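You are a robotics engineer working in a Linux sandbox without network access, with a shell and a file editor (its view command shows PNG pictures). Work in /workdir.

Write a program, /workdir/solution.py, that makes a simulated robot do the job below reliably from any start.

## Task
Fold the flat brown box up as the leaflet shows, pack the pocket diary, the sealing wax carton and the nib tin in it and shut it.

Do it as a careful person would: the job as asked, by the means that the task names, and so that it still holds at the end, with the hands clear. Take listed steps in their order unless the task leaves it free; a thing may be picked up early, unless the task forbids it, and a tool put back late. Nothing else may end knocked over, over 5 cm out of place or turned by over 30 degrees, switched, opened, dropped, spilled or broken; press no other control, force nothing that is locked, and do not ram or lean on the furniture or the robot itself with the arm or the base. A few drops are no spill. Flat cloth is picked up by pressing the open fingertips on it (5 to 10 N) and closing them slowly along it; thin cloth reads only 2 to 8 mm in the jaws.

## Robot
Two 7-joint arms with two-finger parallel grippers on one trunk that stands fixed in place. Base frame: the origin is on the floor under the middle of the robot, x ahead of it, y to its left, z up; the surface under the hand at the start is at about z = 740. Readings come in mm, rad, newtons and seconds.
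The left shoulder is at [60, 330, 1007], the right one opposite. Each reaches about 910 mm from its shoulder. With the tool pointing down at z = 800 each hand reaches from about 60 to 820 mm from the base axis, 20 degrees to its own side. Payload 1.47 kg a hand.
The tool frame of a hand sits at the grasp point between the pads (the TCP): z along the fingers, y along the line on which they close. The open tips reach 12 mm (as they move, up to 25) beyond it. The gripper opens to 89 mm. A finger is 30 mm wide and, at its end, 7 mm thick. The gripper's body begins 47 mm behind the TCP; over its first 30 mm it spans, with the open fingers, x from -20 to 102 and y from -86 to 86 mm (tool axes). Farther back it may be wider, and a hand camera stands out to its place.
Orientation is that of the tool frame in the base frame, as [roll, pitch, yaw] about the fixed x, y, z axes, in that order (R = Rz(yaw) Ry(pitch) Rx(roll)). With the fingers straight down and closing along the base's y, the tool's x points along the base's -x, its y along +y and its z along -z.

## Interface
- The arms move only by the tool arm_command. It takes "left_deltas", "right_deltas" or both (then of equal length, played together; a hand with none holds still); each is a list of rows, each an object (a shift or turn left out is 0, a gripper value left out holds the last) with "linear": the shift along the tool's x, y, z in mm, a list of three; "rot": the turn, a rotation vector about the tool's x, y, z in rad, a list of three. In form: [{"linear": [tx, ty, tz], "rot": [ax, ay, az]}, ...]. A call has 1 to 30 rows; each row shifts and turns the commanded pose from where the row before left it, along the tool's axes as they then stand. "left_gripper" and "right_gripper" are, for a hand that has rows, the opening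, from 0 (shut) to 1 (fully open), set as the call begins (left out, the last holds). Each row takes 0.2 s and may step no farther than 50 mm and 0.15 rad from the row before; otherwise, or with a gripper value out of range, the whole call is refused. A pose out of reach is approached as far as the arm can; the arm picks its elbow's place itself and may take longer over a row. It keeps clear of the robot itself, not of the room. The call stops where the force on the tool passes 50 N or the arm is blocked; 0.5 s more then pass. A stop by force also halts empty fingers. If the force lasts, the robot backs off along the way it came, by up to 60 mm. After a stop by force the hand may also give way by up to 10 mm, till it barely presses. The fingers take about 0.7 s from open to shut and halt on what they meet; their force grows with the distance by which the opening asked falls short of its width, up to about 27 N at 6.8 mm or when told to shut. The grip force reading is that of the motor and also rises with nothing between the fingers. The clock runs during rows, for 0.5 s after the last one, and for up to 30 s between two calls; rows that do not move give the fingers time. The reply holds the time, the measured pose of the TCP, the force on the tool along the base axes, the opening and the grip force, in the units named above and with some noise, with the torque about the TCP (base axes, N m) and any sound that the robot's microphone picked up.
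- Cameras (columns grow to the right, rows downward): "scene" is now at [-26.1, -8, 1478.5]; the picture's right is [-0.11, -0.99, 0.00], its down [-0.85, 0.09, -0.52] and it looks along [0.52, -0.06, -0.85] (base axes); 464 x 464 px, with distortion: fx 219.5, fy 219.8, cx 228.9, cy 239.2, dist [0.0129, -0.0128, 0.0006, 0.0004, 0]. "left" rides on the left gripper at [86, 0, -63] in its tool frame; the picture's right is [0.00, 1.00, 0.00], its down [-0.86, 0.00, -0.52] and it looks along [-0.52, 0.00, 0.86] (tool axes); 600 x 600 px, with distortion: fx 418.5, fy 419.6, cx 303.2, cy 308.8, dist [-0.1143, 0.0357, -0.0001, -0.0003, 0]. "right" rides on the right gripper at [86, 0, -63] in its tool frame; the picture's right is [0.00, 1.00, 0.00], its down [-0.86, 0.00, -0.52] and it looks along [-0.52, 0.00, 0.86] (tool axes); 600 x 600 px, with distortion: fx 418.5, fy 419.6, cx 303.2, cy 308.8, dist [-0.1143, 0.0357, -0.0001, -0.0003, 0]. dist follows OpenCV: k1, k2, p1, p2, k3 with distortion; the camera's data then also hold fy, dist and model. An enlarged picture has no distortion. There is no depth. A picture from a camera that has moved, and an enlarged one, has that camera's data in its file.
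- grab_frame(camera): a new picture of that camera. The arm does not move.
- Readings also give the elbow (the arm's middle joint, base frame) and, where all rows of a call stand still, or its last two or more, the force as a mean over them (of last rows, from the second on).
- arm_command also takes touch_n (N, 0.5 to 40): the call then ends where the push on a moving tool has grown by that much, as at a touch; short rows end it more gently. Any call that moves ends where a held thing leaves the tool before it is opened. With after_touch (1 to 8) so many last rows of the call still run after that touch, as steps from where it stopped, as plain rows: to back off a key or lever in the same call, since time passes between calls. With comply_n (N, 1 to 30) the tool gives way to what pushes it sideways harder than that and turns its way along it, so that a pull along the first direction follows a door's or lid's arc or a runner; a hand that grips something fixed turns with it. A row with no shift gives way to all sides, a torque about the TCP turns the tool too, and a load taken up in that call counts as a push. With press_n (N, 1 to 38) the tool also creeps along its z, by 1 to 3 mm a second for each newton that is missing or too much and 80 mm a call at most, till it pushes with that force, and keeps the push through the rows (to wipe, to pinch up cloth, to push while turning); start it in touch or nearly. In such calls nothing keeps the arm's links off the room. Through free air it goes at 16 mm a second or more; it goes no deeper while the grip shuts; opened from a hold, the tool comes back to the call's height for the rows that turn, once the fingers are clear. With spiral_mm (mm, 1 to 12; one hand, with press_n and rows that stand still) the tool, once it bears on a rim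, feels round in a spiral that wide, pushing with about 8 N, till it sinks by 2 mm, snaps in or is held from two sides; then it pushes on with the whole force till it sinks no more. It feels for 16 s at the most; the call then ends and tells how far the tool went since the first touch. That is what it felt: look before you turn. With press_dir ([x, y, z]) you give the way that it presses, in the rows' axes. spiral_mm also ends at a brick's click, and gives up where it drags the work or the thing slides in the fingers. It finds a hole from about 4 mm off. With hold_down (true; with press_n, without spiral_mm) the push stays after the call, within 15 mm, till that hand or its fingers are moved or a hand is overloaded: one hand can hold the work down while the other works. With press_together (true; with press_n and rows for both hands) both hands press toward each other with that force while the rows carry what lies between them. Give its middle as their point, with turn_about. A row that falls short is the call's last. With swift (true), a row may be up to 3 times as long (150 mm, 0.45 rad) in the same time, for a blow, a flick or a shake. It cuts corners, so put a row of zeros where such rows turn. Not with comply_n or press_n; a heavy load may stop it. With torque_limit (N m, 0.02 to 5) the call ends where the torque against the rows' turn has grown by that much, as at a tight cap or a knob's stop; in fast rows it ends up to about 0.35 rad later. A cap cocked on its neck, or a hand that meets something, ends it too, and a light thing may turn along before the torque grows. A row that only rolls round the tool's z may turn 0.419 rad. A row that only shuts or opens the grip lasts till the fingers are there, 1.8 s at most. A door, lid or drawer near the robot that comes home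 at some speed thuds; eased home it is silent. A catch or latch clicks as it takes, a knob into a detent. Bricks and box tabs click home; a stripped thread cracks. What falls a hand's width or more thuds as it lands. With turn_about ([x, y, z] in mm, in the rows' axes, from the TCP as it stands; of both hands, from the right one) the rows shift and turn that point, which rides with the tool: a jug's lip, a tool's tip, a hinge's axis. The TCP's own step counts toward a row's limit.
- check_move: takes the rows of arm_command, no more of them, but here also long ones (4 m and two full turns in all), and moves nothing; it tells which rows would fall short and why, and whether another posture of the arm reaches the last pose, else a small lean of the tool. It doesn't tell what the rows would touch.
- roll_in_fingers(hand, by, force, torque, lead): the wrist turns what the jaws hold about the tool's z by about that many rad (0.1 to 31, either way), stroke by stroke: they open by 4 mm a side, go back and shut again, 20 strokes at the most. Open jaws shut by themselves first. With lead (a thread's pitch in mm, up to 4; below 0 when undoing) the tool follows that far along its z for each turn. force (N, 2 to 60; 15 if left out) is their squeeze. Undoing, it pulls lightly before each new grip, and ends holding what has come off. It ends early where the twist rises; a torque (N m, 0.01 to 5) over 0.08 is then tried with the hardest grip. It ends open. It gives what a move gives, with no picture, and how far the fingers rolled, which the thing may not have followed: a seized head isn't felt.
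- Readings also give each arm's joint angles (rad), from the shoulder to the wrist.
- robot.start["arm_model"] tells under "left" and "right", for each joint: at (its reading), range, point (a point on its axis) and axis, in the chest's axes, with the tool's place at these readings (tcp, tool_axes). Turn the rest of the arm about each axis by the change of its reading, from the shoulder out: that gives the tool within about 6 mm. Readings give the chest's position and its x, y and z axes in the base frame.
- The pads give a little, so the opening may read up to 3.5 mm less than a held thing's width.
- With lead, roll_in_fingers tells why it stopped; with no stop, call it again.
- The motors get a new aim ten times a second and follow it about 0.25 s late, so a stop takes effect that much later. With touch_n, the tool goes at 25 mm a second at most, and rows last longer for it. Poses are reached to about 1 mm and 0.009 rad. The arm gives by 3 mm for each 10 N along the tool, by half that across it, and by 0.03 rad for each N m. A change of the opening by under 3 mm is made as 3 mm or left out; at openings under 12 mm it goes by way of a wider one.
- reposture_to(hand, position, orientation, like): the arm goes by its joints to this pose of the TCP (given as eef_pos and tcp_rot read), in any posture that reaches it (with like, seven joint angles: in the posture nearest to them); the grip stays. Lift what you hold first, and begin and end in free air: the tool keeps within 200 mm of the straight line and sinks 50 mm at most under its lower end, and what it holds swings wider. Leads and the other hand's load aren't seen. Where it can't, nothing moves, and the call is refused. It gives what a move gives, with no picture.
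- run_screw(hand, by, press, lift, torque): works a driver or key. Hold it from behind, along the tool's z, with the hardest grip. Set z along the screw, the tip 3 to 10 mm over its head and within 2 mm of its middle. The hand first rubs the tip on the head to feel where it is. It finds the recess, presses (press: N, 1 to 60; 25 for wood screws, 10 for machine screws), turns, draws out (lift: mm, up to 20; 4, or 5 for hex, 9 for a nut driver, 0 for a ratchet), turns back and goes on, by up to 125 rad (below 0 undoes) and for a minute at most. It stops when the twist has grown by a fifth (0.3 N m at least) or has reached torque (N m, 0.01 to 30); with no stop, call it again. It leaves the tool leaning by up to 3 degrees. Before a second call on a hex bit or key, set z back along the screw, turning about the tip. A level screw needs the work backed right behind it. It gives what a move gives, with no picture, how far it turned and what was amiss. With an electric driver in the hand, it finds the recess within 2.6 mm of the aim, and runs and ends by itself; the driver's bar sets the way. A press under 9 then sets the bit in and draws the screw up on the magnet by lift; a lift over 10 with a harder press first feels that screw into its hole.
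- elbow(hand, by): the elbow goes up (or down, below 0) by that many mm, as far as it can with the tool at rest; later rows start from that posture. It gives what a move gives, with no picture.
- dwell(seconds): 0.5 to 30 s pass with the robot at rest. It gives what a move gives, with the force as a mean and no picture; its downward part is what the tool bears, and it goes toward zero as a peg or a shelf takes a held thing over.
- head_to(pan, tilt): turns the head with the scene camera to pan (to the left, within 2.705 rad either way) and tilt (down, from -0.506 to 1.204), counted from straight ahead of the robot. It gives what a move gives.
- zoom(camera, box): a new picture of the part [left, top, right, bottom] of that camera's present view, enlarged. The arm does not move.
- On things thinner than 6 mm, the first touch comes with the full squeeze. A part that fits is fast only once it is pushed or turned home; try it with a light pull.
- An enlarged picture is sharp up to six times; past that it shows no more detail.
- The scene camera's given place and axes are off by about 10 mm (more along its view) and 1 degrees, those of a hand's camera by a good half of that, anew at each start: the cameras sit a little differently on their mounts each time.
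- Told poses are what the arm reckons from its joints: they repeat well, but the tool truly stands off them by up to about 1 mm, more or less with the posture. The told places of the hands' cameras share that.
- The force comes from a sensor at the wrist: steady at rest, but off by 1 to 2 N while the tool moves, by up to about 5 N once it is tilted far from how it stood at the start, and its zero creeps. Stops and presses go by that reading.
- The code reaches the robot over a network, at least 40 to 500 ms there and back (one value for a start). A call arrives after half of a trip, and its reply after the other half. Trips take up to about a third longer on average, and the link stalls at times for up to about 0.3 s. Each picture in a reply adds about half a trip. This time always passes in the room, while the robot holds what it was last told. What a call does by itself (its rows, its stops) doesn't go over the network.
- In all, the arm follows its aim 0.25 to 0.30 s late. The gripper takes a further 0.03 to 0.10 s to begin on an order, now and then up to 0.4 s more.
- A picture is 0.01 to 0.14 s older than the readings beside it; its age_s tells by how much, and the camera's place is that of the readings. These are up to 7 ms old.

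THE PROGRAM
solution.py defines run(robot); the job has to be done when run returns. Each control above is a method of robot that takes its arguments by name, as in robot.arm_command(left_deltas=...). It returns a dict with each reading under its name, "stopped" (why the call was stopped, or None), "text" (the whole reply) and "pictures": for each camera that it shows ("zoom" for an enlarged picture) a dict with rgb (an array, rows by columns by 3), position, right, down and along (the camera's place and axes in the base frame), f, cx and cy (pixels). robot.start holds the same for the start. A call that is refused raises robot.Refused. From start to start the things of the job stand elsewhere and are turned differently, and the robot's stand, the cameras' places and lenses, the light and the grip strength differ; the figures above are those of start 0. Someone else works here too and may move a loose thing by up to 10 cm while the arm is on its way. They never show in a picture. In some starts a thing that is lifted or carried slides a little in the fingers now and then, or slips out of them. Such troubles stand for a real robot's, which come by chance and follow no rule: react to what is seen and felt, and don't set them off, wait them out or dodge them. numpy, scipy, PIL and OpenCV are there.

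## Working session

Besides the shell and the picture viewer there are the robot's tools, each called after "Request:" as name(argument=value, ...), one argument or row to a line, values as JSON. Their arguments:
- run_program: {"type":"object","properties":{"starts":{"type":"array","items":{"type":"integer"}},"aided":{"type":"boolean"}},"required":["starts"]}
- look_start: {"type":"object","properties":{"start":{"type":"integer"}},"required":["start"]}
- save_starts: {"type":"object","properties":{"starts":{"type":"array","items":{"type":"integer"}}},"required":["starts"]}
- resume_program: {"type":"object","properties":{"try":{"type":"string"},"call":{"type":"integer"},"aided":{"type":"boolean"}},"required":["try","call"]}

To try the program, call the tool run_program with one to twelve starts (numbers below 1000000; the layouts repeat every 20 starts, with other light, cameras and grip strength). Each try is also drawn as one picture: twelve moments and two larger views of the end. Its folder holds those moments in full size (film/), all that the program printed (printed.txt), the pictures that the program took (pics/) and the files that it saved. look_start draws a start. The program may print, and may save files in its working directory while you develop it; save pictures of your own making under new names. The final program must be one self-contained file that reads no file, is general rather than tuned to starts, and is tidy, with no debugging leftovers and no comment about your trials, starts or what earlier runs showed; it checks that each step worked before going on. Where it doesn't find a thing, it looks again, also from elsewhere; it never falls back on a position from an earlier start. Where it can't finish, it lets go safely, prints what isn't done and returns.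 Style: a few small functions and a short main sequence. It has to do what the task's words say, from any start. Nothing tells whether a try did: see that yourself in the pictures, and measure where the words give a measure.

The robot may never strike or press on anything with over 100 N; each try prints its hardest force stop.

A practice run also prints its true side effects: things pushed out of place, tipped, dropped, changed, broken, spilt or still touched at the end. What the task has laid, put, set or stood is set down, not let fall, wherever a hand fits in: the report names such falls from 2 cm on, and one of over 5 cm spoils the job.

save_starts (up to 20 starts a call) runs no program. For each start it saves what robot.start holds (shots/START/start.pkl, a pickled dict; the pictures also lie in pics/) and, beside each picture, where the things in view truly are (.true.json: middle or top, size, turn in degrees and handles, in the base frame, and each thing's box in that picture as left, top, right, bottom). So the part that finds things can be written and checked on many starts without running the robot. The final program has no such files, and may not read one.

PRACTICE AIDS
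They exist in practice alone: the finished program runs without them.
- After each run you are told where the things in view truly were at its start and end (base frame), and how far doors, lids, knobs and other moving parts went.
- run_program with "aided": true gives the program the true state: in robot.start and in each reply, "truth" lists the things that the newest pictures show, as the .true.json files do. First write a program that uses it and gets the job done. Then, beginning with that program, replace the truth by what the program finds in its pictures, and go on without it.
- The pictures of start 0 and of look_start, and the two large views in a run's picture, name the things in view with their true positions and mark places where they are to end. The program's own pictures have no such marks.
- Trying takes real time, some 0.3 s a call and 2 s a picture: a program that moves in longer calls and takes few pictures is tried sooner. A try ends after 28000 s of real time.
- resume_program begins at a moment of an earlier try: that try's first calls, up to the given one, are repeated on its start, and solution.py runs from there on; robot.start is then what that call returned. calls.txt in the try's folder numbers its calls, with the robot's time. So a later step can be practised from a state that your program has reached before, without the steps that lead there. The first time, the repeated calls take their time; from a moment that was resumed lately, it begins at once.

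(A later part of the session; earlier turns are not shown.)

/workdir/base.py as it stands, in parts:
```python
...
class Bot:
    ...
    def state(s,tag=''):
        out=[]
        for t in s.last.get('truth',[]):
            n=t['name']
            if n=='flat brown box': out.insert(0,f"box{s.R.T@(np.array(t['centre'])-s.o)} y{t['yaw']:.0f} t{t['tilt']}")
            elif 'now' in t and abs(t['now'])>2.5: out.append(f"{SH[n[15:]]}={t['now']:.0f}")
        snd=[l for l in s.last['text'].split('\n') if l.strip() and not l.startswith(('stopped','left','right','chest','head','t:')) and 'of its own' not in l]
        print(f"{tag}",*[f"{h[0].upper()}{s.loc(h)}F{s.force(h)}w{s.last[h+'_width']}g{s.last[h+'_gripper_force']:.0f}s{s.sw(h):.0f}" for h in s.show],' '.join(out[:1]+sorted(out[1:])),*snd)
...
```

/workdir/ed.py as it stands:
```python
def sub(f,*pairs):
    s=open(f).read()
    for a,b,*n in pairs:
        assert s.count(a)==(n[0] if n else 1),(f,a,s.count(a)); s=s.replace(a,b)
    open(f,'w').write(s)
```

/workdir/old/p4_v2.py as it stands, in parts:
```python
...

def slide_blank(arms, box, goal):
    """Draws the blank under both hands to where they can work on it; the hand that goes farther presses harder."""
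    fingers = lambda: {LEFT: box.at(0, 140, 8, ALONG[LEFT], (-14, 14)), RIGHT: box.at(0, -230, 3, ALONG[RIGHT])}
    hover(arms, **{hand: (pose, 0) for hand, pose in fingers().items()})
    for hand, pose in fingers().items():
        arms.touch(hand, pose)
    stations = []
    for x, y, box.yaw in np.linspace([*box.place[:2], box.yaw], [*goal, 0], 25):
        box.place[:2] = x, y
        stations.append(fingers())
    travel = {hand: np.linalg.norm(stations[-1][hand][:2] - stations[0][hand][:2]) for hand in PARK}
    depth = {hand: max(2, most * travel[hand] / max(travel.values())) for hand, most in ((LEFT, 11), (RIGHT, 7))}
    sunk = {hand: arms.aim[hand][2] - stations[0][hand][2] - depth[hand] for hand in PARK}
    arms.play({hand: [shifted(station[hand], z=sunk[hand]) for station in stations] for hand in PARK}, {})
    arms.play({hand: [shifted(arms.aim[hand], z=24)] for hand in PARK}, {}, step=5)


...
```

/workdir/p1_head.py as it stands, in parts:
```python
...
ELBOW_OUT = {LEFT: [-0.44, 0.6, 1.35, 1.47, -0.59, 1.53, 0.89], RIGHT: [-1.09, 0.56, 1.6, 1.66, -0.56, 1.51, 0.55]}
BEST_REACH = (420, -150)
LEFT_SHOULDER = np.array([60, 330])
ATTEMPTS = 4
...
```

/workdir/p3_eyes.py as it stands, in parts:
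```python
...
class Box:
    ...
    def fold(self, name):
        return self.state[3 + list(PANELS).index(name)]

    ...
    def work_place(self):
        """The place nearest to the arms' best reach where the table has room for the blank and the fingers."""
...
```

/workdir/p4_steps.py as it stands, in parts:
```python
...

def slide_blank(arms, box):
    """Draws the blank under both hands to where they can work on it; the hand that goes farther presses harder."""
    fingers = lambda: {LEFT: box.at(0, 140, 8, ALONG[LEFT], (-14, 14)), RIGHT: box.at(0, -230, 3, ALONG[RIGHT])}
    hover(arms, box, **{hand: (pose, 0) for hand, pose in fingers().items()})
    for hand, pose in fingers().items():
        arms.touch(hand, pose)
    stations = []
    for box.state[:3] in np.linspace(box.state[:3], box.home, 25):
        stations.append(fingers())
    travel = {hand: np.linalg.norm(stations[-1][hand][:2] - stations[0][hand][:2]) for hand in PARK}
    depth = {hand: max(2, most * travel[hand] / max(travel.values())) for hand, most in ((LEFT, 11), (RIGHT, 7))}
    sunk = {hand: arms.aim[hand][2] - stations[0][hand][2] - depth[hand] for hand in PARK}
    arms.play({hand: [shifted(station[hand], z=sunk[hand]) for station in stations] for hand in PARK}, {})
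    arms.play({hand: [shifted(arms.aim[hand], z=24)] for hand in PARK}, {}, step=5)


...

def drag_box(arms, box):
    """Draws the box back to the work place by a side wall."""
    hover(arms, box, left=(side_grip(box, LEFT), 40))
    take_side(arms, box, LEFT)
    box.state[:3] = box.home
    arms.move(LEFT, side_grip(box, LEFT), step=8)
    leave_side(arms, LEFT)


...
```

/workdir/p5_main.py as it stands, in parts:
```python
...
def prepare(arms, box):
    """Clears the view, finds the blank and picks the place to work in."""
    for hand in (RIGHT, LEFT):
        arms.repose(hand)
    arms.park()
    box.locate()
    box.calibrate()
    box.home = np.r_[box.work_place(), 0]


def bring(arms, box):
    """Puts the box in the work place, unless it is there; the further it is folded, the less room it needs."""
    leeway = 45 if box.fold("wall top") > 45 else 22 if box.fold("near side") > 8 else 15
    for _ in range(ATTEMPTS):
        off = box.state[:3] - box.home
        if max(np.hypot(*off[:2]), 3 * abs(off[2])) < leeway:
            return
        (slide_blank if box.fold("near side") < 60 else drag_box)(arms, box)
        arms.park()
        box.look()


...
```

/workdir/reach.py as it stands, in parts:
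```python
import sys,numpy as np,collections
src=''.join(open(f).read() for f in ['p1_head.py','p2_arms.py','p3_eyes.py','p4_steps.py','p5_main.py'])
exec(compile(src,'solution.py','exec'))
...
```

View /workdir/runs/053_start78/film.png

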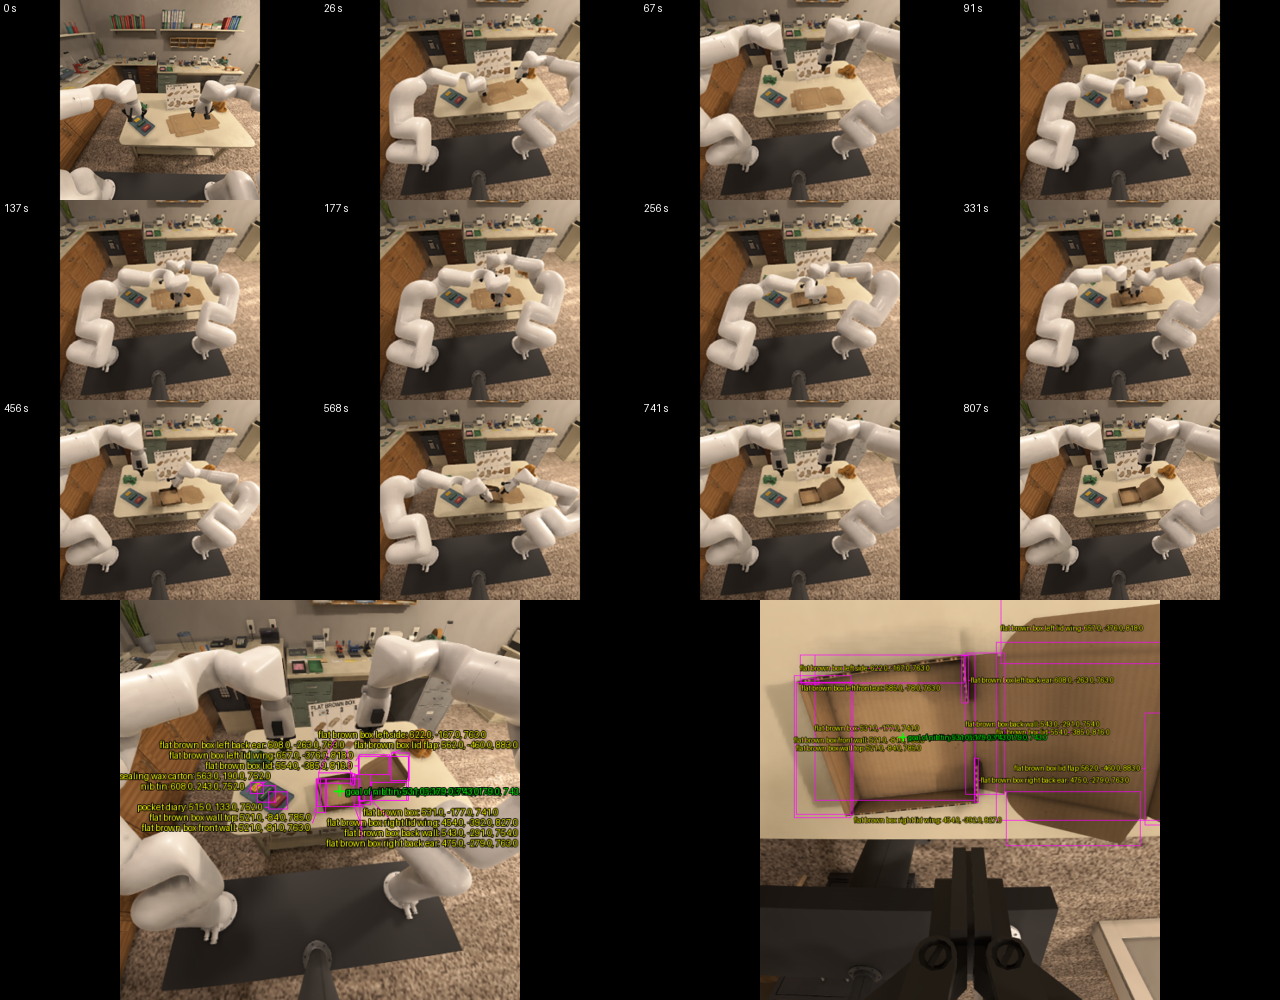

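```bash
cd /workdir && python3 reach.py "[(526,-178,5.8),(510,-170,0),(520,-150,0),(530,-150,4),(465,-170,0),(475,-150,5),(420,-150,0),(420,-215,0),(420,-215,-5)]"; sed -n 1,8p runs/053_start78/log.txt | cut -c1-200; sed -n 19,31p runs/053_start78/log.txt | cut -c1-200; for d in runs/053_* runs/048_*; do echo $d $(grep HOME $d/log.txt) $(grep -B1 "STEP 1 \|STEP 9 \|STEP 11\|STEP 16" $d/log.txt | grep LOOK | sed 's/err.*//;s/LOOK c[0-9]* t[0-9]*//'); done
```

```text
(526, -178, 5.8) 
  far  crease_lid:752r=685 crease_lid:754r=678 crease_lid:753r=677 face_lid:719r=662 crease_back:701l=657 crease_back:703l=657 raise_back:726r=652 fold_wings:772l=649 fold_wings:781l=647 
  near fold_ears:604r=385 fold_ears:607r=385 fold_ears:608r=385 fold_ears:609r=392 fold_wings:774r=401 fold_wings:775r=401 fold_wings:776r=404
(510, -170, 0) 
  far  crease_back:701l=629 crease_back:703l=629 fold_wings:772l=629 crease_lid:752r=627 fold_wings:781l=627 fold_wings:771l=625 crease_lid:754r=620 crease_lid:753r=619 crease_side:575l=612 
  near fold_wings:774r=348 fold_wings:775r=348 fold_wings:776r=351 fold_ears:604r=358 fold_ears:607r=358 fold_ears:608r=358 fold_ears:609r=364
(520, -150, 0) 
  far  crease_lid:752r=623 fold_wings:772l=620 fold_wings:781l=618 crease_back:701l=618 crease_back:703l=618 fold_wings:771l=616 crease_lid:754r=616 crease_lid:753r=615 crease_side:575l=604 
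  near fold_wings:774r=348 fold_wings:775r=348 fold_wings:776r=351 fold_ears:604r=371 fold_ears:607r=371 fold_ears:608r=371 fold_wings:779r=371
(530, -150, 4) 
  far  crease_lid:752r=660 crease_lid:754r=653 crease_lid:753r=652 crease_back:701l=632 crease_back:703l=632 face_lid:719r=631 fold_wings:772l=629 fold_wings:781l=627 fold_wings:771l=625 
  near fold_wings:774r=382 fold_wings:775r=382 fold_wings:776r=385 fold_ears:604r=388 fold_ears:607r=388 fold_ears:608r=388 fold_ears:609r=395
(465, -170, 0) 
  far  crease_back:701l=608 crease_back:703l=608 fold_wings:772l=602 fold_wings:781l=600 fold_wings:771l=598 crease_lid:752r=593 crease_lid:754r=586 crease_side:575l=586 crease_lid:753r=585 
  near fold_wings:774r=309 fold_wings:775r=309 fold_wings:776r=311 fold_ears:604r=314 fold_ears:607r=314 fold_ears:608r=314 fold_ears:609r=320
(475, -150, 5) 
  far  crease_lid:752r=622 crease_lid:754r=615 crease_lid:753r=614 crease_back:701l=606 crease_back:703l=606 face_lid:719r=601 fold_wings:772l=595 fold_wings:781l=593 raise_back:726r=591 
  near fold_ears:604r=336 fold_ears:607r=336 fold_ears:608r=336 fold_wings:774r=338 fold_wings:775r=338 fold_wings:776r=341 fold_ears:609r=342
(420, -150, 0) 
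  far  crease_back:701l=571 crease_back:703l=571 fold_wings:772l=560 fold_wings:781l=558 fold_wings:771l=555 crease_lid:752r=547 crease_side:575l=545 fold_wings:769l=542 face_lid:717l=540 
  near fold_wings:774r=260 fold_wings:775r=260 fold_wings:776r=262 fold_ears:604r=273 fold_ears:607r=273 fold_ears:608r=273 fold_ears:609r=279
(420, -215, 0) 
  far  crease_back:701l=629 crease_back:703l=629 fold_wings:772l=615 fold_wings:781l=613 fold_wings:771l=610 crease_side:575l=599 crease_lid:752r=593 crease_side:577l=593 face_lid:719r=586 
  near fold_ears:604r=266 fold_ears:607r=266 fold_ears:608r=266 fold_ears:609r=272 fold_ears:611r=286 fold_wings:774r=300 fold_wings:775r=300
(420, -215, -5) 
  far  crease_back:701l=618 crease_back:703l=618 fold_wings:772l=612 fold_wings:781l=610 fold_wings:771l=608 crease_side:575l=596 crease_side:577l=589 roll_front:673l=579 fold_wings:769l=576 
  near fold_ears:604r=256 fold_ears:607r=256 fold_ears:608r=256 fold_ears:609r=262 fold_wings:774r=271 fold_wings:775r=271 fold_wings:776r=273
  repose right [1.4, -0.506, -1.152, 2.173, -0.496, 1.23, -2.663] -> [-1.1, 0.517, 1.569, 1.663, -0.52, 1.489, 0.515] None
  repose left [0.677, -0.265, -0.255, 2.211, -0.072, 1.189, -2.684] -> [-0.424, 0.56, 1.29, 1.475, -0.536, 1.504, 0.852] None
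  park:199 R[ 559.9 -259.9  290.3]F[-0.3 -0.6 -0.1]w88.8 L[540.1  59.7 280.2]F[-0.2 -0.2  0. ]w88.8
  park:201 R[ 559.9 -259.8  290.3]F[-0.1 -0.5 -0.3]w0.0 L[540.1  59.7 280.2]F[-0.3  0.1  0.2]w0.0
LOCATE c6 t14 [ 574.1 -257.7   13.2] err[-10.9   6.3   0.2]
CALIBRATE c9 t14 [ 586.4 -262.8   13.1] err[1.4 1.2 0.1]
HOME [ 510. -170.    0.]
STEP 0 survey() c9
LOOK c24 t43 [ 517.2 -172.5    3.3] err[0.2 1.5 0.3] |
  survey:963 R[  0.4  19.8 288.8]F[-0.1 -0.7 -0.1]w0.0
  survey:963 R[   0.4 -199.7  289. ]F[ 0.1 -0.1 -0.4]w0.0
  park:199 R[   0.4 -199.7  289. ]F[ 0.2 -0.  -0.2]w0.0
  park:201 R[ 38.3 -89.5 289.8]F[-0.4 -0.5 -0.2]w0.0
  survey:963 L[ 60.8 150.  129.5]F[-0.1  0.   0. ]w0.0
  park:199 L[ 60.5 150.2 139.1]F[-0.1  0.1 -0.1]w0.0
  park:201 L[ 36.3 230.5 279.9]F[-0.2  0.4  0.1]w0.0
  check c37 t67 [ 517.2 -172.5    3.3] err[0.2 1.5 0.3]
CALIBRATE c40 t67 [ 518.8 -173.     3.2] err[1.8 1.  0.2]
  park:199 R[ 36.9 -89.  289.7]F[-0.1 -0.5 -0.5]w0.0 L[ 34.3 230.7 279.8]F[ 0.1 -0.1  0.1]w0.0
  park:201 R[ 35.8 -89.6 289.6]F[-0.2 -0.8 -0.3]w0.0 L[ 34.4 231.7 279.8]F[-0.1  0.   0.3]w0.0
LOOK c45 t74 [ 519.  -173.1    3.2] err[2.  0.9 0.2] |
runs/053_start57 HOME [ 460. -150. 0.] [ 470. -150.5 -3.4] [ 466.8 -152.8 -1.5] [ 462.4 -154.2 -1.8] [ 461.4 -153.7 -2. ]
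runs/053_start62 HOME [ 520. -150. 0.] [ 514.3 -156.7 -2. ] [ 516. -160.2 -1. ] [ 513.1 -159.6 -0.9] [ 517.2 -158.3 -0.5]
runs/053_start73 HOME [ 420. -215. 0.] [ 420.4 -216.9 -3.5] [ 421.7 -220.3 -0.9] [ 422.8 -219.2 -0.5] [ 423.3 -216.1 0.4]
runs/053_start76 HOME [ 420. -150. 0.] [ 422.4 -153.9 -1.2] [ 425.8 -159.6 1.5] [ 427.4 -158.6 1.9] [ 429.1 -157.7 2.3]
runs/053_start77 HOME [ 455. -150. 0.] [ 475. -153.9 -3.8] [ 456.9 -153.6 0.2] [ 455.3 -152.7 0.6] [ 454.3 -153.2 0.9]
runs/053_start78 HOME [ 510. -170. 0.] [ 519. -173.1 3.2] [ 525. -179.2 5.2] [ 525.8 -178.4 5.8]
runs/053_start79 HOME [ 420. -150. 0.] [ 424.2 -148.6 -0.3] [ 424.7 -152.1 0.9] [ 421.8 -151.6 1.1] [ 422.1 -149.9 1.1]
runs/053_start82 HOME [ 510. -150. 0.] [ 511.3 -150.8 -1.3] [ 511.6 -154.6 0. ] [ 508.7 -153.5 0.1] [ 508.2 -151.7 0.5]
runs/053_start86 HOME [ 420. -150. 0.] [ 416.3 -148.9 -0.3] [ 414.6 -152.2 0.9] [ 411.2 -152.7 0.3] [ 413.5 -153.5 -0.4]
runs/053_start88 HOME [ 420. -150. 0.] [ 428.4 -153.2 0.1] [ 431.5 -155.6 1. ] [ 432.1 -155.7 0.6] [ 432.5 -156.1 -0.1]
runs/053_start93 HOME [ 465. -195. 0.] [ 463.3 -201.7 -2.6] [ 463.4 -204.9 -0.9] [ 460.2 -205.1 -1. ] [ 459. -203.8 -0.6]
runs/053_start94 HOME [ 420. -150. 0.] [ 418.2 -155.3 -1.5] [ 418.4 -158.2 1.1] [ 416.5 -158.3 1. ] [ 417.9 -157.8 0.9]
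runs/048_start32 HOME [ 465. -150. 0.] [ 470.6 -147.5 3.9] [ 468.6 -153.4 6.5] [ 468.6 -154. 6.6] [ 470.3 -154.4 6.3]
runs/048_start41 HOME [ 410. -150. 0.] [ 418.8 -158.1 2.4] [ 418.3 -161.8 3.4] [ 415.5 -163.8 3.4] [ 412.7 -165.1 3. ]
runs/048_start45 HOME [ 405. -175. 0.] [ 419.9 -175.5 3.2] [ 416.4 -180.5 5.1] [ 410.9 -182. 5.9] [ 409.8 -178.9 6.9]
runs/048_start47 HOME [ 380. -180. 0.] [ 392.5 -189.6 0.7] [ 381.7 -183.7 2.3] [ 374.4 -184.5 3.8] [ 373.5 -182.6 4.9]
runs/048_start57 HOME [ 460. -150. 0.] [ 469. -149. -3.3] [ 467.4 -153.7 -1.1] [ 462.8 -155.4 -1.4]
runs/048_start62 HOME [ 520. -150. 0.] [ 514.2 -156.1 -1.5] [ 513.7 -162.3 1. ]
runs/048_start63 HOME [ 415. -150. 0.] [ 425.5 -153.6 -1.8] [ 431.3 -159. -0.3] [ 433.7 -161.1 -1.1] [ 435.1 -160.7 -1. ]
runs/048_start68 HOME [ 400. -150. 0.] [ 405.9 -154.4 0.2] [ 405.7 -158.2 1.8] [ 401.6 -160.4 1.8] [ 402.5 -158.3 2. ]
runs/048_start70 HOME [ 465. -150. 0.] [ 467.8 -157. -0.7] [ 470.5 -164.8 2.5] [ 470.8 -166.1 2.2]
runs/048_start73 HOME [ 365. -200. 0.] [ 374. -203.4 -3.6] [ 377.5 -203.1 -1.9] [ 376.4 -204.3 -2. ] [ 377.4 -204.6 -1.4]
runs/048_start74 HOME [ 400. -150. 0.] [ 398.3 -146.3 -1.4] [ 398.2 -150.3 0.5] [ 395.2 -151.7 0.4]
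runs/048_start75 HOME [ 415. -170. 0.] [ 418.3 -172.8 1.5] [ 418.5 -178.3 3.2] [ 416.6 -179.8 3.1] [ 416.5 -179.9 3.4]
```

```bash
cd /workdir && mkdir -p old/v53 && cp p?_*.py old/v53/ && cat ed.py && python3 - <<'E'
from ed import sub
sub('p5_main.py',
('''    box.home = np.r_[box.work_place(), 0]
''','''    box.home = np.r_[box.work_place(), BEST_HEADING]
'''),
('''    """Puts the box in the work place, unless it is there; the further it is folded, the less room it needs."""
    leeway = 45 if box.fold("wall top") > 45 else 22 if box.fold("near side") > 8 else 15
    for _ in range(ATTEMPTS):
        off = box.state[:3] - box.home
        if max(np.hypot(*off[:2]), 3 * abs(off[2])) < leeway:
            return
        (slide_blank if box.fold("near side") < 60 else drag_box)(arms, box)
''','''    """Puts the box in the work place, unless it is there; with its walls up it needs less room and may come nearer."""
    nearer = np.clip(box.home[0] - BEST_REACH[0], 0, 45) if box.fold("wall top") > 45 else 0
    goal, leeway = box.home - [nearer, 0, 0], 25 if box.fold("near side") > 8 else 15
    for _ in range(ATTEMPTS):
        off = box.state[:3] - goal
        if max(np.hypot(*off[:2]), 4 * abs(off[2])) < leeway:
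            return
        (slide_blank if box.fold("near side") < 60 else drag_box)(arms, box, goal)
'''))
sub('p1_head.py',('BEST_REACH = (420, -150)\n','BEST_REACH, BEST_HEADING = (420, -150), -2\n'))
sub('p4_steps.py',
('def slide_blank(arms, box):\n    """Draws the blank under both hands to where they can work on it; the hand','def slide_blank(arms, box, goal):\n    """Draws the blank to a place under both hands; the hand'),
('np.linspace(box.state[:3], box.home, 25)','np.linspace(box.state[:3], goal, 25)'),
('def drag_box(arms, box):\n    """Draws the box back to the work place by a side wall."""','def drag_box(arms, box, goal):\n    """Draws the box to a place by a side wall."""'),
('box.state[:3] = box.home','box.state[:3] = goal'))
E
grep -h -A8 "drag_box" runs/04*/log.txt runs/053*/log.txt | grep "drag_box\|LOOK" | head -20 | cut -c1-200; grep -l drag_box runs/*/log.txt
```

```text
def sub(f,*pairs):
    s=open(f).read()
    for a,b,*n in pairs:
        assert s.count(a)==(n[0] if n else 1),(f,a,s.count(a)); s=s.replace(a,b)
    open(f,'w').write(s)
  drag_box:586 L[-91.  -14.1  93.2]F[-0.3 -0.2 -0.1]w40.0
  drag_box:589 L[-91.3 -13.8  23.9]F[-0.2 -0.1 -0.3]w2.8
LOOK c162 t298 [ 402.2 -209.     0. ] err[1.2 0.  0. ]
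  drag_box:586 L[-92.5 -15.1  96. ]F[ 0.3  0.3 -0.7]w40.0
  drag_box:589 L[-92.4 -16.   26.1]F[ 1.  -0.3  1.7]w2.8
LOOK c185 t344 [ 509.4 -169.2    0.4] err[-0.6 -1.2  0.4]
  drag_box:598 L[-92.4   0.6  93.6]F[-0.3  0.3  0.2]w39.9
  drag_box:601 L[-92.5  -0.2  24.8]F[-0.3  0.3  0.2]w2.7
  drag_box:598 L[-91.5  -0.8  94.4]F[ 0.2  0.2 -0.6]w40.0
  drag_box:601 L[-91.7   0.4  23.6]F[ 0.5  0.1 -0.7]w3.1
LOOK c233 t383 [ 510.3 -168.6    0.6] err[-0.7 -0.6 -0.4]
runs/041_start33/log.txt
runs/041_start38/log.txt
runs/042_start32/log.txt
runs/042_start38/log.txt
```

```bash
cd /workdir && ./mk
```

```text
(no output)
```

Request:
run_program(
  starts=[78,98,80,81,83,84,85,87,89,90,91,92],
  aided=true,
)

```text
start 78: the program ran to its end; ended at 1031 s after 553 calls; force stops 0; side effects: none; picture: runs/054_start78/film.png
truly, at the start (base frame, mm): flat brown box middle [585.0, -264.0, 741.0], turned -167.0 degrees; pocket diary middle [515.0, 133.0, 752.0], turned 140.0 degrees; flat brown box inside top [585.0, -266.0, 743.0], turned -167.0 degrees; sealing wax carton middle [563.0, 190.0, 752.0], turned 140.0 degrees; nib tin middle [608.0, 243.0, 752.0], turned 140.0 degrees; flat brown box right side middle [474.0, -289.0, 741.0], turned to 0.0 degrees (shut 90.0, open 0.0); flat brown box right back ear middle [501.0, -404.0, 741.0], turned to 0.0 degrees (shut 90.0, open 0.0); flat brown box right front ear middle [448.0, -172.0, 741.0], turned to -0.0 degrees (shut 90.0, open 0.0); flat brown box back wall middle [611.0, -380.0, 741.0], turned to -0.0 degrees (shut 90.0, open 0.0); order tray middle [561.0, 188.0, 745.0], turned 140.0 degrees; flat brown box front wall middle [558.0, -149.0, 741.0], turned to -0.0 degrees (shut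 90.0, open 0.0); flat brown box wall top middle [553.0, -125.0, 741.0], turned to 0.0 degrees (shut 90.0, open 0.0); flat brown box inner wall middle [548.0, -101.0, 741.0], turned to 0.0 degrees (shut 90.0, open 0.0); flat brown box right lid wing middle [535.0, -516.0, 741.0], turned to 0.0 degrees (shut 90.0, open 0.0); flat brown box left side middle [695.0, -239.0, 741.0], turned to 0.0 degrees (shut 90.0, open 0.0); flat brown box lid middle [636.0, -490.0, 741.0], turned to 0.0 degrees (shut 90.0, open 0.0)
truly, at the end (base frame, mm): flat brown box middle [465.0, -167.0, 741.0], turned 178.0 degrees; flat brown box inside top [465.0, -168.0, 743.0], turned 178.0 degrees; flat brown box lid middle [465.0, -174.0, 784.0], turned to 93.2 degrees (shut 90.0, open 0.0); flat brown box left lid wing middle [551.0, -174.0, 767.0], turned to 93.5 degrees (shut 90.0, open 0.0); flat brown box wall top middle [468.0, -73.0, 784.0], turned to 92.0 degrees (shut 90.0, open 0.0); flat brown box left side middle [557.0, -169.0, 763.0], turned to 89.6 degrees (shut 90.0, open 0.0); flat brown box back wall middle [462.0, -264.0, 763.0], turned to 87.1 degrees (shut 90.0, open 0.0); flat brown box front wall middle [468.0, -70.0, 763.0], turned to 89.3 degrees (shut 90.0, open 0.0); flat brown box lid flap middle [468.0, -81.0, 766.0], turned to 86.3 degrees (shut 90.0, open 0.0); flat brown box inner wall middle [468.0, -77.0, 763.0], turned to 87.0 degrees (shut 90.0, open 0.0); order tray middle [561.0, 188.0, 745.0], turned 140.0 degrees; flat brown box right lid wing middle [379.0, -168.0, 767.0], turned to 94.2 degrees (shut 90.0, open 0.0); flat brown box right side middle [374.0, -164.0, 763.0], turned to 89.9 degrees (shut 90.0, open 0.0); leaflet middle [895.0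, -277.0, 873.0], turned -80.0 degrees; green cloth middle [823.0, 250.0, 761.0], its own corners [[858.0, 165.0, 763.0], [731.0, 206.0, 743.0], [791.0, 226.0, 783.0], [916.0, 237.0, 741.0]], 30% lying open
truly, parts that move: flat brown box right side turns from 90 (shut) to 0 (open) degrees: 0 at the start, 0 to 138.3 on the way, 89.9 at the end; flat brown box right back ear turns from 90 (shut) to 0 (open) degrees: 0 at the start, -8.2 to 155.9 on the way, 89.3 at the end; flat brown box right front ear turns from 90 (shut) to 0 (open) degrees: -0 at the start, -8.2 to 156.3 on the way, 89.5 at the end; flat brown box back wall turns from 90 (shut) to 0 (open) degrees: -0 at the start, -2.4 to 90.6 on the way, 87.1 at the end; flat brown box front wall turns from 90 (shut) to 0 (open) degrees: -0 at the start, -0 to 91.5 on the way, 89.3 at the end; flat brown box wall top turns from 90 (shut) to 0 (open) degrees: 0 at the start, -0.1 to 97.6 on the way, 92 at the end; flat brown box inner wall turns from 90 (shut) to 0 (open) degrees: 0 at the start, 0 to 107.8 on the way, 87 at the end; flat brown box right lid wing turns from 90 (shut) to 0 (open) degrees: 0 at the start, 0 to 166.7 on the way, 94.2 at the end
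Letting go and looking again: the nib tin does not lie well in the box
The box is folded, packed and shut.

start 98: the program ran to its end; ended at 888 s after 568 calls; force stops 0; side effects: none; picture: runs/054_start98/film.png
truly, at the start (base frame, mm): flat brown box middle [585.0, -264.0, 741.0], turned -167.0 degrees; pocket diary middle [515.0, 133.0, 752.0], turned 140.0 degrees; flat brown box inside top [585.0, -266.0, 743.0], turned -167.0 degrees; sealing wax carton middle [563.0, 190.0, 752.0], turned 140.0 degrees; nib tin middle [608.0, 243.0, 752.0], turned 140.0 degrees; flat brown box right front ear middle [448.0, -172.0, 741.0], turned to -0.0 degrees (shut 90.0, open 0.0); flat brown box right side middle [474.0, -289.0, 741.0], turned to 0.0 degrees (shut 90.0, open 0.0); order tray middle [561.0, 188.0, 745.0], turned 140.0 degrees; flat brown box front wall middle [558.0, -149.0, 741.0], turned to -0.0 degrees (shut 90.0, open 0.0); flat brown box wall top middle [553.0, -125.0, 741.0], turned to 0.0 degrees (shut 90.0, open 0.0); flat brown box inner wall middle [548.0, -101.0, 741.0], turned to 0.0 degrees (shut 90.0, open 0.0); flat brown box right back ear middle [501.0, -404.0, 741.0], turned to 0.0 degrees (shut 90.0, open 0.0); flat brown box back wall middle [611.0, -380.0, 741.0], turned to -0.0 degrees (shut 90.0, open 0.0); flat brown box left front ear middle [668.0, -122.0, 741.0], turned to -0.0 degrees (shut 90.0, open 0.0); flat brown box left side middle [695.0, -239.0, 741.0], turned to 0.0 degrees (shut 90.0, open 0.0); flat brown box right lid wing middle [535.0, -516.0, 741.0], turned to 0.0 degrees (shut 90.0, open 0.0)
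truly, at the end (base frame, mm): flat brown box middle [457.0, -172.0, 741.0], turned 178.0 degrees; flat brown box inside top [457.0, -174.0, 743.0], turned 178.0 degrees; flat brown box left lid wing middle [543.0, -180.0, 767.0], turned to 92.7 degrees (shut 90.0, open 0.0); flat brown box lid middle [457.0, -180.0, 783.0], turned to 93.7 degrees (shut 90.0, open 0.0); flat brown box left side middle [549.0, -176.0, 763.0], turned to 89.6 degrees (shut 90.0, open 0.0); flat brown box wall top middle [461.0, -79.0, 785.0], turned to 89.1 degrees (shut 90.0, open 0.0); flat brown box back wall middle [453.0, -270.0, 763.0], turned to 87.1 degrees (shut 90.0, open 0.0); flat brown box front wall middle [461.0, -76.0, 763.0], turned to 89.3 degrees (shut 90.0, open 0.0); flat brown box inner wall middle [461.0, -83.0, 763.0], turned to 90.0 degrees (shut 90.0, open 0.0); flat brown box lid flap middle [461.0, -87.0, 765.0], turned to 85.9 degrees (shut 90.0, open 0.0); order tray middle [561.0, 188.0, 745.0], turned 140.0 degrees; flat brown box right front ear middle [397.0, -76.0, 763.0], turned to 89.5 degrees (shut 90.0, open 0.0); flat brown box right lid wing middle [370.0, -173.0, 767.0], turned to 90.4 degrees (shut 90.0, open 0.0); flat brown box right side middle [366.0, -169.0, 763.0], turned to 89.9 degrees (shut 90.0, open 0.0); leaflet middle [895.0, -277.0, 873.0], turned -80.0 degrees; green cloth middle [823.0, 250.0, 761.0], its own corners [[858.0, 165.0, 763.0], [731.0, 206.0, 743.0], [791.0, 226.0, 783.0], [916.0, 237.0, 741.0]], 30% lying open
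truly, parts that move: flat brown box right front ear turns from 90 (shut) to 0 (open) degrees: -0 at the start, -8.6 to 159.1 on the way, 89.5 at the end; flat brown box right side turns from 90 (shut) to 0 (open) degrees: 0 at the start, 0 to 138.5 on the way, 89.9 at the end; flat brown box front wall turns from 90 (shut) to 0 (open) degrees: -0 at the start, -0 to 91.4 on the way, 89.3 at the end; flat brown box wall top turns from 90 (shut) to 0 (open) degrees: 0 at the start, -0.1 to 97.4 on the way, 89.1 at the end; flat brown box inner wall turns from 90 (shut) to 0 (open) degrees: 0 at the start, 0 to 108.9 on the way, 90 at the end; flat brown box right back ear turns from 90 (shut) to 0 (open) degrees: 0 at the start, -8.5 to 158.1 on the way, 89.3 at the end; flat brown box back wall turns from 90 (shut) to 0 (open) degrees: -0 at the start, -0 to 90.6 on the way, 87.1 at the end; flat brown box left front ear turns from 90 (shut) to 0 (open) degrees: -0 at the start, -14.5 to 158.1 on the way, 89.5 at the end
Letting go and looking again: something is in the way of the fingers at the sealing wax carton
The box is folded, packed and shut.

start 80: the program ran to its end; ended at 857 s after 522 calls; force stops 0; side effects: none; picture: runs/054_start80/film.png
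truly, at the start (base frame, mm): flat brown box middle [409.0, -195.0, 741.0], turned 173.0 degrees; pocket diary middle [463.0, 251.0, 752.0], turned -21.0 degrees; flat brown box inside top [409.0, -197.0, 743.0], turned 173.0 degrees; sealing wax carton middle [436.0, 181.0, 752.0], turned -21.0 degrees; nib tin middle [411.0, 117.0, 752.0], turned -21.0 degrees; order tray middle [437.0, 184.0, 745.0], turned -21.0 degrees; green cloth middle [673.0, 250.0, 761.0], its own corners [[708.0, 166.0, 763.0], [581.0, 206.0, 743.0], [641.0, 226.0, 783.0], [766.0, 237.0, 741.0]], 30% lying open; flat brown box front wall middle [424.0, -78.0, 741.0], turned to -0.0 degrees (shut 90.0, open 0.0); flat brown box wall top middle [428.0, -53.0, 741.0], turned to 0.0 degrees (shut 90.0, open 0.0); flat brown box left side middle [522.0, -210.0, 741.0], turned to 0.0 degrees (shut 90.0, open 0.0); flat brown box left front ear middle [537.0, -90.0, 741.0], turned to -0.0 degrees (shut 90.0, open 0.0); flat brown box inner wall middle [431.0, -29.0, 741.0], turned to 0.0 degrees (shut 90.0, open 0.0); flat brown box right side middle [297.0, -181.0, 741.0], turned to 0.0 degrees (shut 90.0, open 0.0); flat brown box right front ear middle [313.0, -62.0, 741.0], turned to -0.0 degrees (shut 90.0, open 0.0); flat brown box back wall middle [394.0, -313.0, 741.0], turned to -0.0 degrees (shut 90.0, open 0.0); flat brown box left back ear middle [506.0, -326.0, 741.0], turned to 0.0 degrees (shut 90.0, open 0.0)
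truly, at the end (base frame, mm): flat brown box middle [400.0, -175.0, 741.0], turned -179.0 degrees; flat brown box inside top [400.0, -177.0, 743.0], turned -179.0 degrees; leaflet middle [736.0, -281.0, 873.0], turned -82.0 degrees; flat brown box left lid wing middle [486.0, -178.0, 767.0], turned to 93.9 degrees (shut 90.0, open 0.0); flat brown box left side middle [492.0, -174.0, 763.0], turned to 89.7 degrees (shut 90.0, open 0.0); flat brown box lid middle [400.0, -183.0, 784.0], turned to 93.1 degrees (shut 90.0, open 0.0); flat brown box wall top middle [399.0, -82.0, 785.0], turned to 90.3 degrees (shut 90.0, open 0.0); flat brown box back wall middle [402.0, -273.0, 763.0], turned to 87.1 degrees (shut 90.0, open 0.0); order tray middle [437.0, 184.0, 745.0], turned -21.0 degrees; flat brown box front wall middle [399.0, -79.0, 763.0], turned to 89.3 degrees (shut 90.0, open 0.0); flat brown box lid flap middle [399.0, -90.0, 767.0], turned to 86.3 degrees (shut 90.0, open 0.0); flat brown box inner wall middle [399.0, -86.0, 763.0], turned to 88.8 degrees (shut 90.0, open 0.0); green cloth middle [673.0, 250.0, 761.0], its own corners [[708.0, 166.0, 763.0], [581.0, 206.0, 743.0], [641.0, 226.0, 783.0], [766.0, 237.0, 741.0]], 30% lying open; flat brown box right lid wing middle [314.0, -181.0, 767.0], turned to 93.8 degrees (shut 90.0, open 0.0); flat brown box right side middle [309.0, -177.0, 763.0], turned to 89.9 degrees (shut 90.0, open 0.0)
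truly, parts that move: flat brown box front wall turns from 90 (shut) to 0 (open) degrees: -0 at the start, -0 to 91.4 on the way, 89.3 at the end; flat brown box wall top turns from 90 (shut) to 0 (open) degrees: 0 at the start, 0 to 97 on the way, 90.3 at the end; flat brown box left side turns from 90 (shut) to 0 (open) degrees: 0 at the start, 0 to 142.6 on the way, 89.7 at the end; flat brown box left front ear turns from 90 (shut) to 0 (open) degrees: -0 at the start, -18.9 to 154.7 on the way, 89.5 at the end; flat brown box inner wall turns from 90 (shut) to 0 (open) degrees: 0 at the start, 0 to 108.5 on the way, 88.8 at the end; flat brown box right side turns from 90 (shut) to 0 (open) degrees: 0 at the start, 0 to 139.1 on the way, 89.9 at the end; flat brown box right front ear turns from 90 (shut) to 0 (open) degrees: -0 at the start, -10 to 163.5 on the way, 89.5 at the end; flat brown box back wall turns from 90 (shut) to 0 (open) degrees: -0 at the start, -0 to 90.6 on the way, 87.1 at the end
The box is folded, packed and shut.

start 81: the program ran to its end; ended at 974 s after 521 calls; force stops 0; side effects: none; picture: runs/054_start81/film.png
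truly, at the start (base frame, mm): flat brown box middle [455.0, -169.0, 741.0], turned -174.0 degrees; pocket diary middle [539.0, 317.0, 752.0], turned -10.0 degrees; flat brown box inside top [455.0, -171.0, 743.0], turned -174.0 degrees; sealing wax carton middle [526.0, 243.0, 752.0], turned -10.0 degrees; nib tin middle [513.0, 175.0, 752.0], turned -10.0 degrees; flat brown box left side middle [568.0, -157.0, 741.0], turned to 0.0 degrees (shut 90.0, open 0.0); order tray middle [526.0, 246.0, 745.0], turned -10.0 degrees; flat brown box left front ear middle [554.0, -37.0, 741.0], turned to -0.0 degrees (shut 90.0, open 0.0); flat brown box front wall middle [442.0, -52.0, 741.0], turned to -0.0 degrees (shut 90.0, open 0.0); flat brown box left back ear middle [580.0, -274.0, 741.0], turned to 0.0 degrees (shut 90.0, open 0.0); flat brown box back wall middle [468.0, -287.0, 741.0], turned to -0.0 degrees (shut 90.0, open 0.0); flat brown box wall top middle [439.0, -27.0, 741.0], turned to 0.0 degrees (shut 90.0, open 0.0); flat brown box inner wall middle [437.0, -3.0, 741.0], turned to 0.0 degrees (shut 90.0, open 0.0); flat brown box right side middle [343.0, -182.0, 741.0], turned to 0.0 degrees (shut 90.0, open 0.0); leaflet middle [777.0, -272.0, 873.0], turned -106.0 degrees; flat brown box right front ear middle [330.0, -62.0, 741.0], turned to -0.0 degrees (shut 90.0, open 0.0)
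truly, at the end (base frame, mm): flat brown box middle [435.0, -151.0, 741.0], turned -176.0 degrees; flat brown box inside top [435.0, -152.0, 743.0], turned -176.0 degrees; flat brown box left back ear middle [509.0, -239.0, 763.0], turned to 89.5 degrees (shut 90.0, open 0.0); flat brown box wall top middle [428.0, -57.0, 784.0], turned to 91.5 degrees (shut 90.0, open 0.0); flat brown box left lid wing middle [522.0, -148.0, 767.0], turned to 92.1 degrees (shut 90.0, open 0.0); flat brown box back wall middle [443.0, -248.0, 763.0], turned to 87.1 degrees (shut 90.0, open 0.0); leaflet middle [780.0, -273.0, 873.0], turned -105.0 degrees; flat brown box lid middle [436.0, -158.0, 784.0], turned to 93.4 degrees (shut 90.0, open 0.0); flat brown box left side middle [526.0, -144.0, 763.0], turned to 89.6 degrees (shut 90.0, open 0.0); flat brown box front wall middle [428.0, -54.0, 763.0], turned to 89.3 degrees (shut 90.0, open 0.0); flat brown box lid flap middle [429.0, -66.0, 766.0], turned to 86.1 degrees (shut 90.0, open 0.0); flat brown box inner wall middle [428.0, -61.0, 763.0], turned to 87.6 degrees (shut 90.0, open 0.0); order tray middle [526.0, 246.0, 745.0], turned -10.0 degrees; flat brown box right lid wing middle [351.0, -162.0, 767.0], turned to 97.3 degrees (shut 90.0, open 0.0); flat brown box right side middle [344.0, -158.0, 763.0], turned to 90.0 degrees (shut 90.0, open 0.0); green cloth middle [723.0, 300.0, 761.0], its own corners [[758.0, 216.0, 763.0], [631.0, 256.0, 743.0], [691.0, 276.0, 783.0], [816.0, 287.0, 741.0]], 30% lying open
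truly, parts that move: flat brown box left side turns from 90 (shut) to 0 (open) degrees: 0 at the start, 0 to 138.4 on the way, 89.6 at the end; flat brown box left front ear turns from 90 (shut) to 0 (open) degrees: -0 at the start, -8.4 to 160.4 on the way, 89.5 at the end; flat brown box front wall turns from 90 (shut) to 0 (open) degrees: -0 at the start, -0 to 91.5 on the way, 89.3 at the end; flat brown box left back ear turns from 90 (shut) to 0 (open) degrees: 0 at the start, -8.4 to 160.2 on the way, 89.5 at the end; flat brown box back wall turns from 90 (shut) to 0 (open) degrees: -0 at the start, -2.3 to 90.6 on the way, 87.1 at the end; flat brown box wall top turns from 90 (shut) to 0 (open) degrees: 0 at the start, 0 to 97.3 on the way, 91.5 at the end; flat brown box inner wall turns from 90 (shut) to 0 (open) degrees: 0 at the start, 0 to 108.9 on the way, 87.6 at the end; flat brown box right side turns from 90 (shut) to 0 (open) degrees: 0 at the start, 0 to 138.8 on the way, 90 at the end
The box is folded, packed and shut.

start 83: the program ran to its end; ended at 874 s after 524 calls; force stops 0; side effects: none; picture: runs/054_start83/film.png
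truly, at the start (base frame, mm): flat brown box middle [510.0, -171.0, 741.0], turned 169.0 degrees; pocket diary middle [501.0, 263.0, 752.0], turned 14.0 degrees; flat brown box inside top [510.0, -173.0, 743.0], turned 169.0 degrees; sealing wax carton middle [520.0, 191.0, 752.0], turned 14.0 degrees; nib tin middle [537.0, 124.0, 752.0], turned 14.0 degrees; flat brown box right side middle [399.0, -150.0, 741.0], turned to 0.0 degrees (shut 90.0, open 0.0); flat brown box right front ear middle [421.0, -32.0, 741.0], turned to -0.0 degrees (shut 90.0, open 0.0); flat brown box front wall middle [532.0, -55.0, 741.0], turned to -0.0 degrees (shut 90.0, open 0.0); flat brown box right back ear middle [377.0, -266.0, 741.0], turned to 0.0 degrees (shut 90.0, open 0.0); flat brown box back wall middle [488.0, -287.0, 741.0], turned to -0.0 degrees (shut 90.0, open 0.0); flat brown box wall top middle [536.0, -30.0, 741.0], turned to 0.0 degrees (shut 90.0, open 0.0); flat brown box inner wall middle [541.0, -6.0, 741.0], turned to 0.0 degrees (shut 90.0, open 0.0); flat brown box left side middle [621.0, -192.0, 741.0], turned to 0.0 degrees (shut 90.0, open 0.0); order tray middle [519.0, 193.0, 745.0], turned 14.0 degrees; flat brown box left front ear middle [643.0, -74.0, 741.0], turned to -0.0 degrees (shut 90.0, open 0.0); flat brown box left back ear middle [599.0, -307.0, 741.0], turned to 0.0 degrees (shut 90.0, open 0.0)
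truly, at the end (base frame, mm): flat brown box middle [431.0, -154.0, 741.0], turned 177.0 degrees; flat brown box inside top [431.0, -156.0, 743.0], turned 177.0 degrees; flat brown box wall top middle [435.0, -61.0, 784.0], turned to 91.2 degrees (shut 90.0, open 0.0); flat brown box left lid wing middle [517.0, -163.0, 767.0], turned to 92.5 degrees (shut 90.0, open 0.0); flat brown box left side middle [522.0, -159.0, 763.0], turned to 89.5 degrees (shut 90.0, open 0.0); flat brown box lid middle [431.0, -161.0, 784.0], turned to 93.2 degrees (shut 90.0, open 0.0); flat brown box back wall middle [426.0, -252.0, 763.0], turned to 87.1 degrees (shut 90.0, open 0.0); flat brown box front wall middle [436.0, -58.0, 763.0], turned to 89.3 degrees (shut 90.0, open 0.0); flat brown box lid flap middle [435.0, -69.0, 766.0], turned to 86.3 degrees (shut 90.0, open 0.0); flat brown box inner wall middle [435.0, -65.0, 763.0], turned to 87.9 degrees (shut 90.0, open 0.0); order tray middle [519.0, 193.0, 745.0], turned 14.0 degrees; leaflet middle [794.0, -136.0, 873.0], turned -91.0 degrees; flat brown box right front ear middle [371.0, -58.0, 763.0], turned to 89.5 degrees (shut 90.0, open 0.0); flat brown box right lid wing middle [344.0, -154.0, 767.0], turned to 92.1 degrees (shut 90.0, open 0.0); flat brown box right side middle [340.0, -150.0, 763.0], turned to 90.1 degrees (shut 90.0, open 0.0); green cloth middle [723.0, 250.0, 761.0], its own corners [[758.0, 166.0, 763.0], [631.0, 206.0, 743.0], [691.0, 226.0, 783.0], [816.0, 237.0, 741.0]], 30% lying open
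truly, parts that move: flat brown box right side turns from 90 (shut) to 0 (open) degrees: 0 at the start, 0 to 139.3 on the way, 90.1 at the end; flat brown box right front ear turns from 90 (shut) to 0 (open) degrees: -0 at the start, -10.3 to 159.8 on the way, 89.5 at the end; flat brown box front wall turns from 90 (shut) to 0 (open) degrees: -0 at the start, -0 to 91.4 on the way, 89.3 at the end; flat brown box right back ear turns from 90 (shut) to 0 (open) degrees: 0 at the start, -10.3 to 154.3 on the way, 89.3 at the end; flat brown box back wall turns from 90 (shut) to 0 (open) degrees: -0 at the start, -2.3 to 90.6 on the way, 87.1 at the end; flat brown box wall top turns from 90 (shut) to 0 (open) degrees: 0 at the start, 0 to 97.8 on the way, 91.2 at the end; flat brown box inner wall turns from 90 (shut) to 0 (open) degrees: 0 at the start, 0 to 109.5 on the way, 87.9 at the end; flat brown box left side turns from 90 (shut) to 0 (open) degrees: 0 at the start, 0 to 140.3 on the way, 89.5 at the end
The box is folded, packed and shut.

start 84: the program ran to its end; ended at 830 s after 522 calls; force stops 0; side effects: none; picture: runs/054_start84/film.png
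truly, at the start (base frame, mm): flat brown box middle [446.0, -184.0, 741.0], turned 167.0 degrees; pocket diary middle [428.0, 164.0, 752.0], turned 158.0 degrees; flat brown box inside top [446.0, -186.0, 743.0], turned 167.0 degrees; sealing wax carton middle [456.0, 234.0, 752.0], turned 158.0 degrees; nib tin middle [482.0, 298.0, 752.0], turned 158.0 degrees; flat brown box front wall middle [473.0, -69.0, 741.0], turned to -0.0 degrees (shut 90.0, open 0.0); green cloth middle [673.0, 300.0, 761.0], its own corners [[708.0, 216.0, 763.0], [581.0, 256.0, 743.0], [641.0, 276.0, 783.0], [766.0, 287.0, 741.0]], 30% lying open; flat brown box wall top middle [479.0, -45.0, 741.0], turned to 0.0 degrees (shut 90.0, open 0.0); flat brown box right side middle [336.0, -159.0, 741.0], turned to 0.0 degrees (shut 90.0, open 0.0); flat brown box inner wall middle [484.0, -21.0, 741.0], turned to 0.0 degrees (shut 90.0, open 0.0); flat brown box right front ear middle [363.0, -41.0, 741.0], turned to -0.0 degrees (shut 90.0, open 0.0); order tray middle [455.0, 231.0, 745.0], turned 158.0 degrees; flat brown box left side middle [556.0, -210.0, 741.0], turned to 0.0 degrees (shut 90.0, open 0.0); flat brown box left front ear middle [583.0, -93.0, 741.0], turned to -0.0 degrees (shut 90.0, open 0.0); flat brown box back wall middle [419.0, -299.0, 741.0], turned to -0.0 degrees (shut 90.0, open 0.0); flat brown box right back ear middle [309.0, -273.0, 741.0], turned to 0.0 degrees (shut 90.0, open 0.0)
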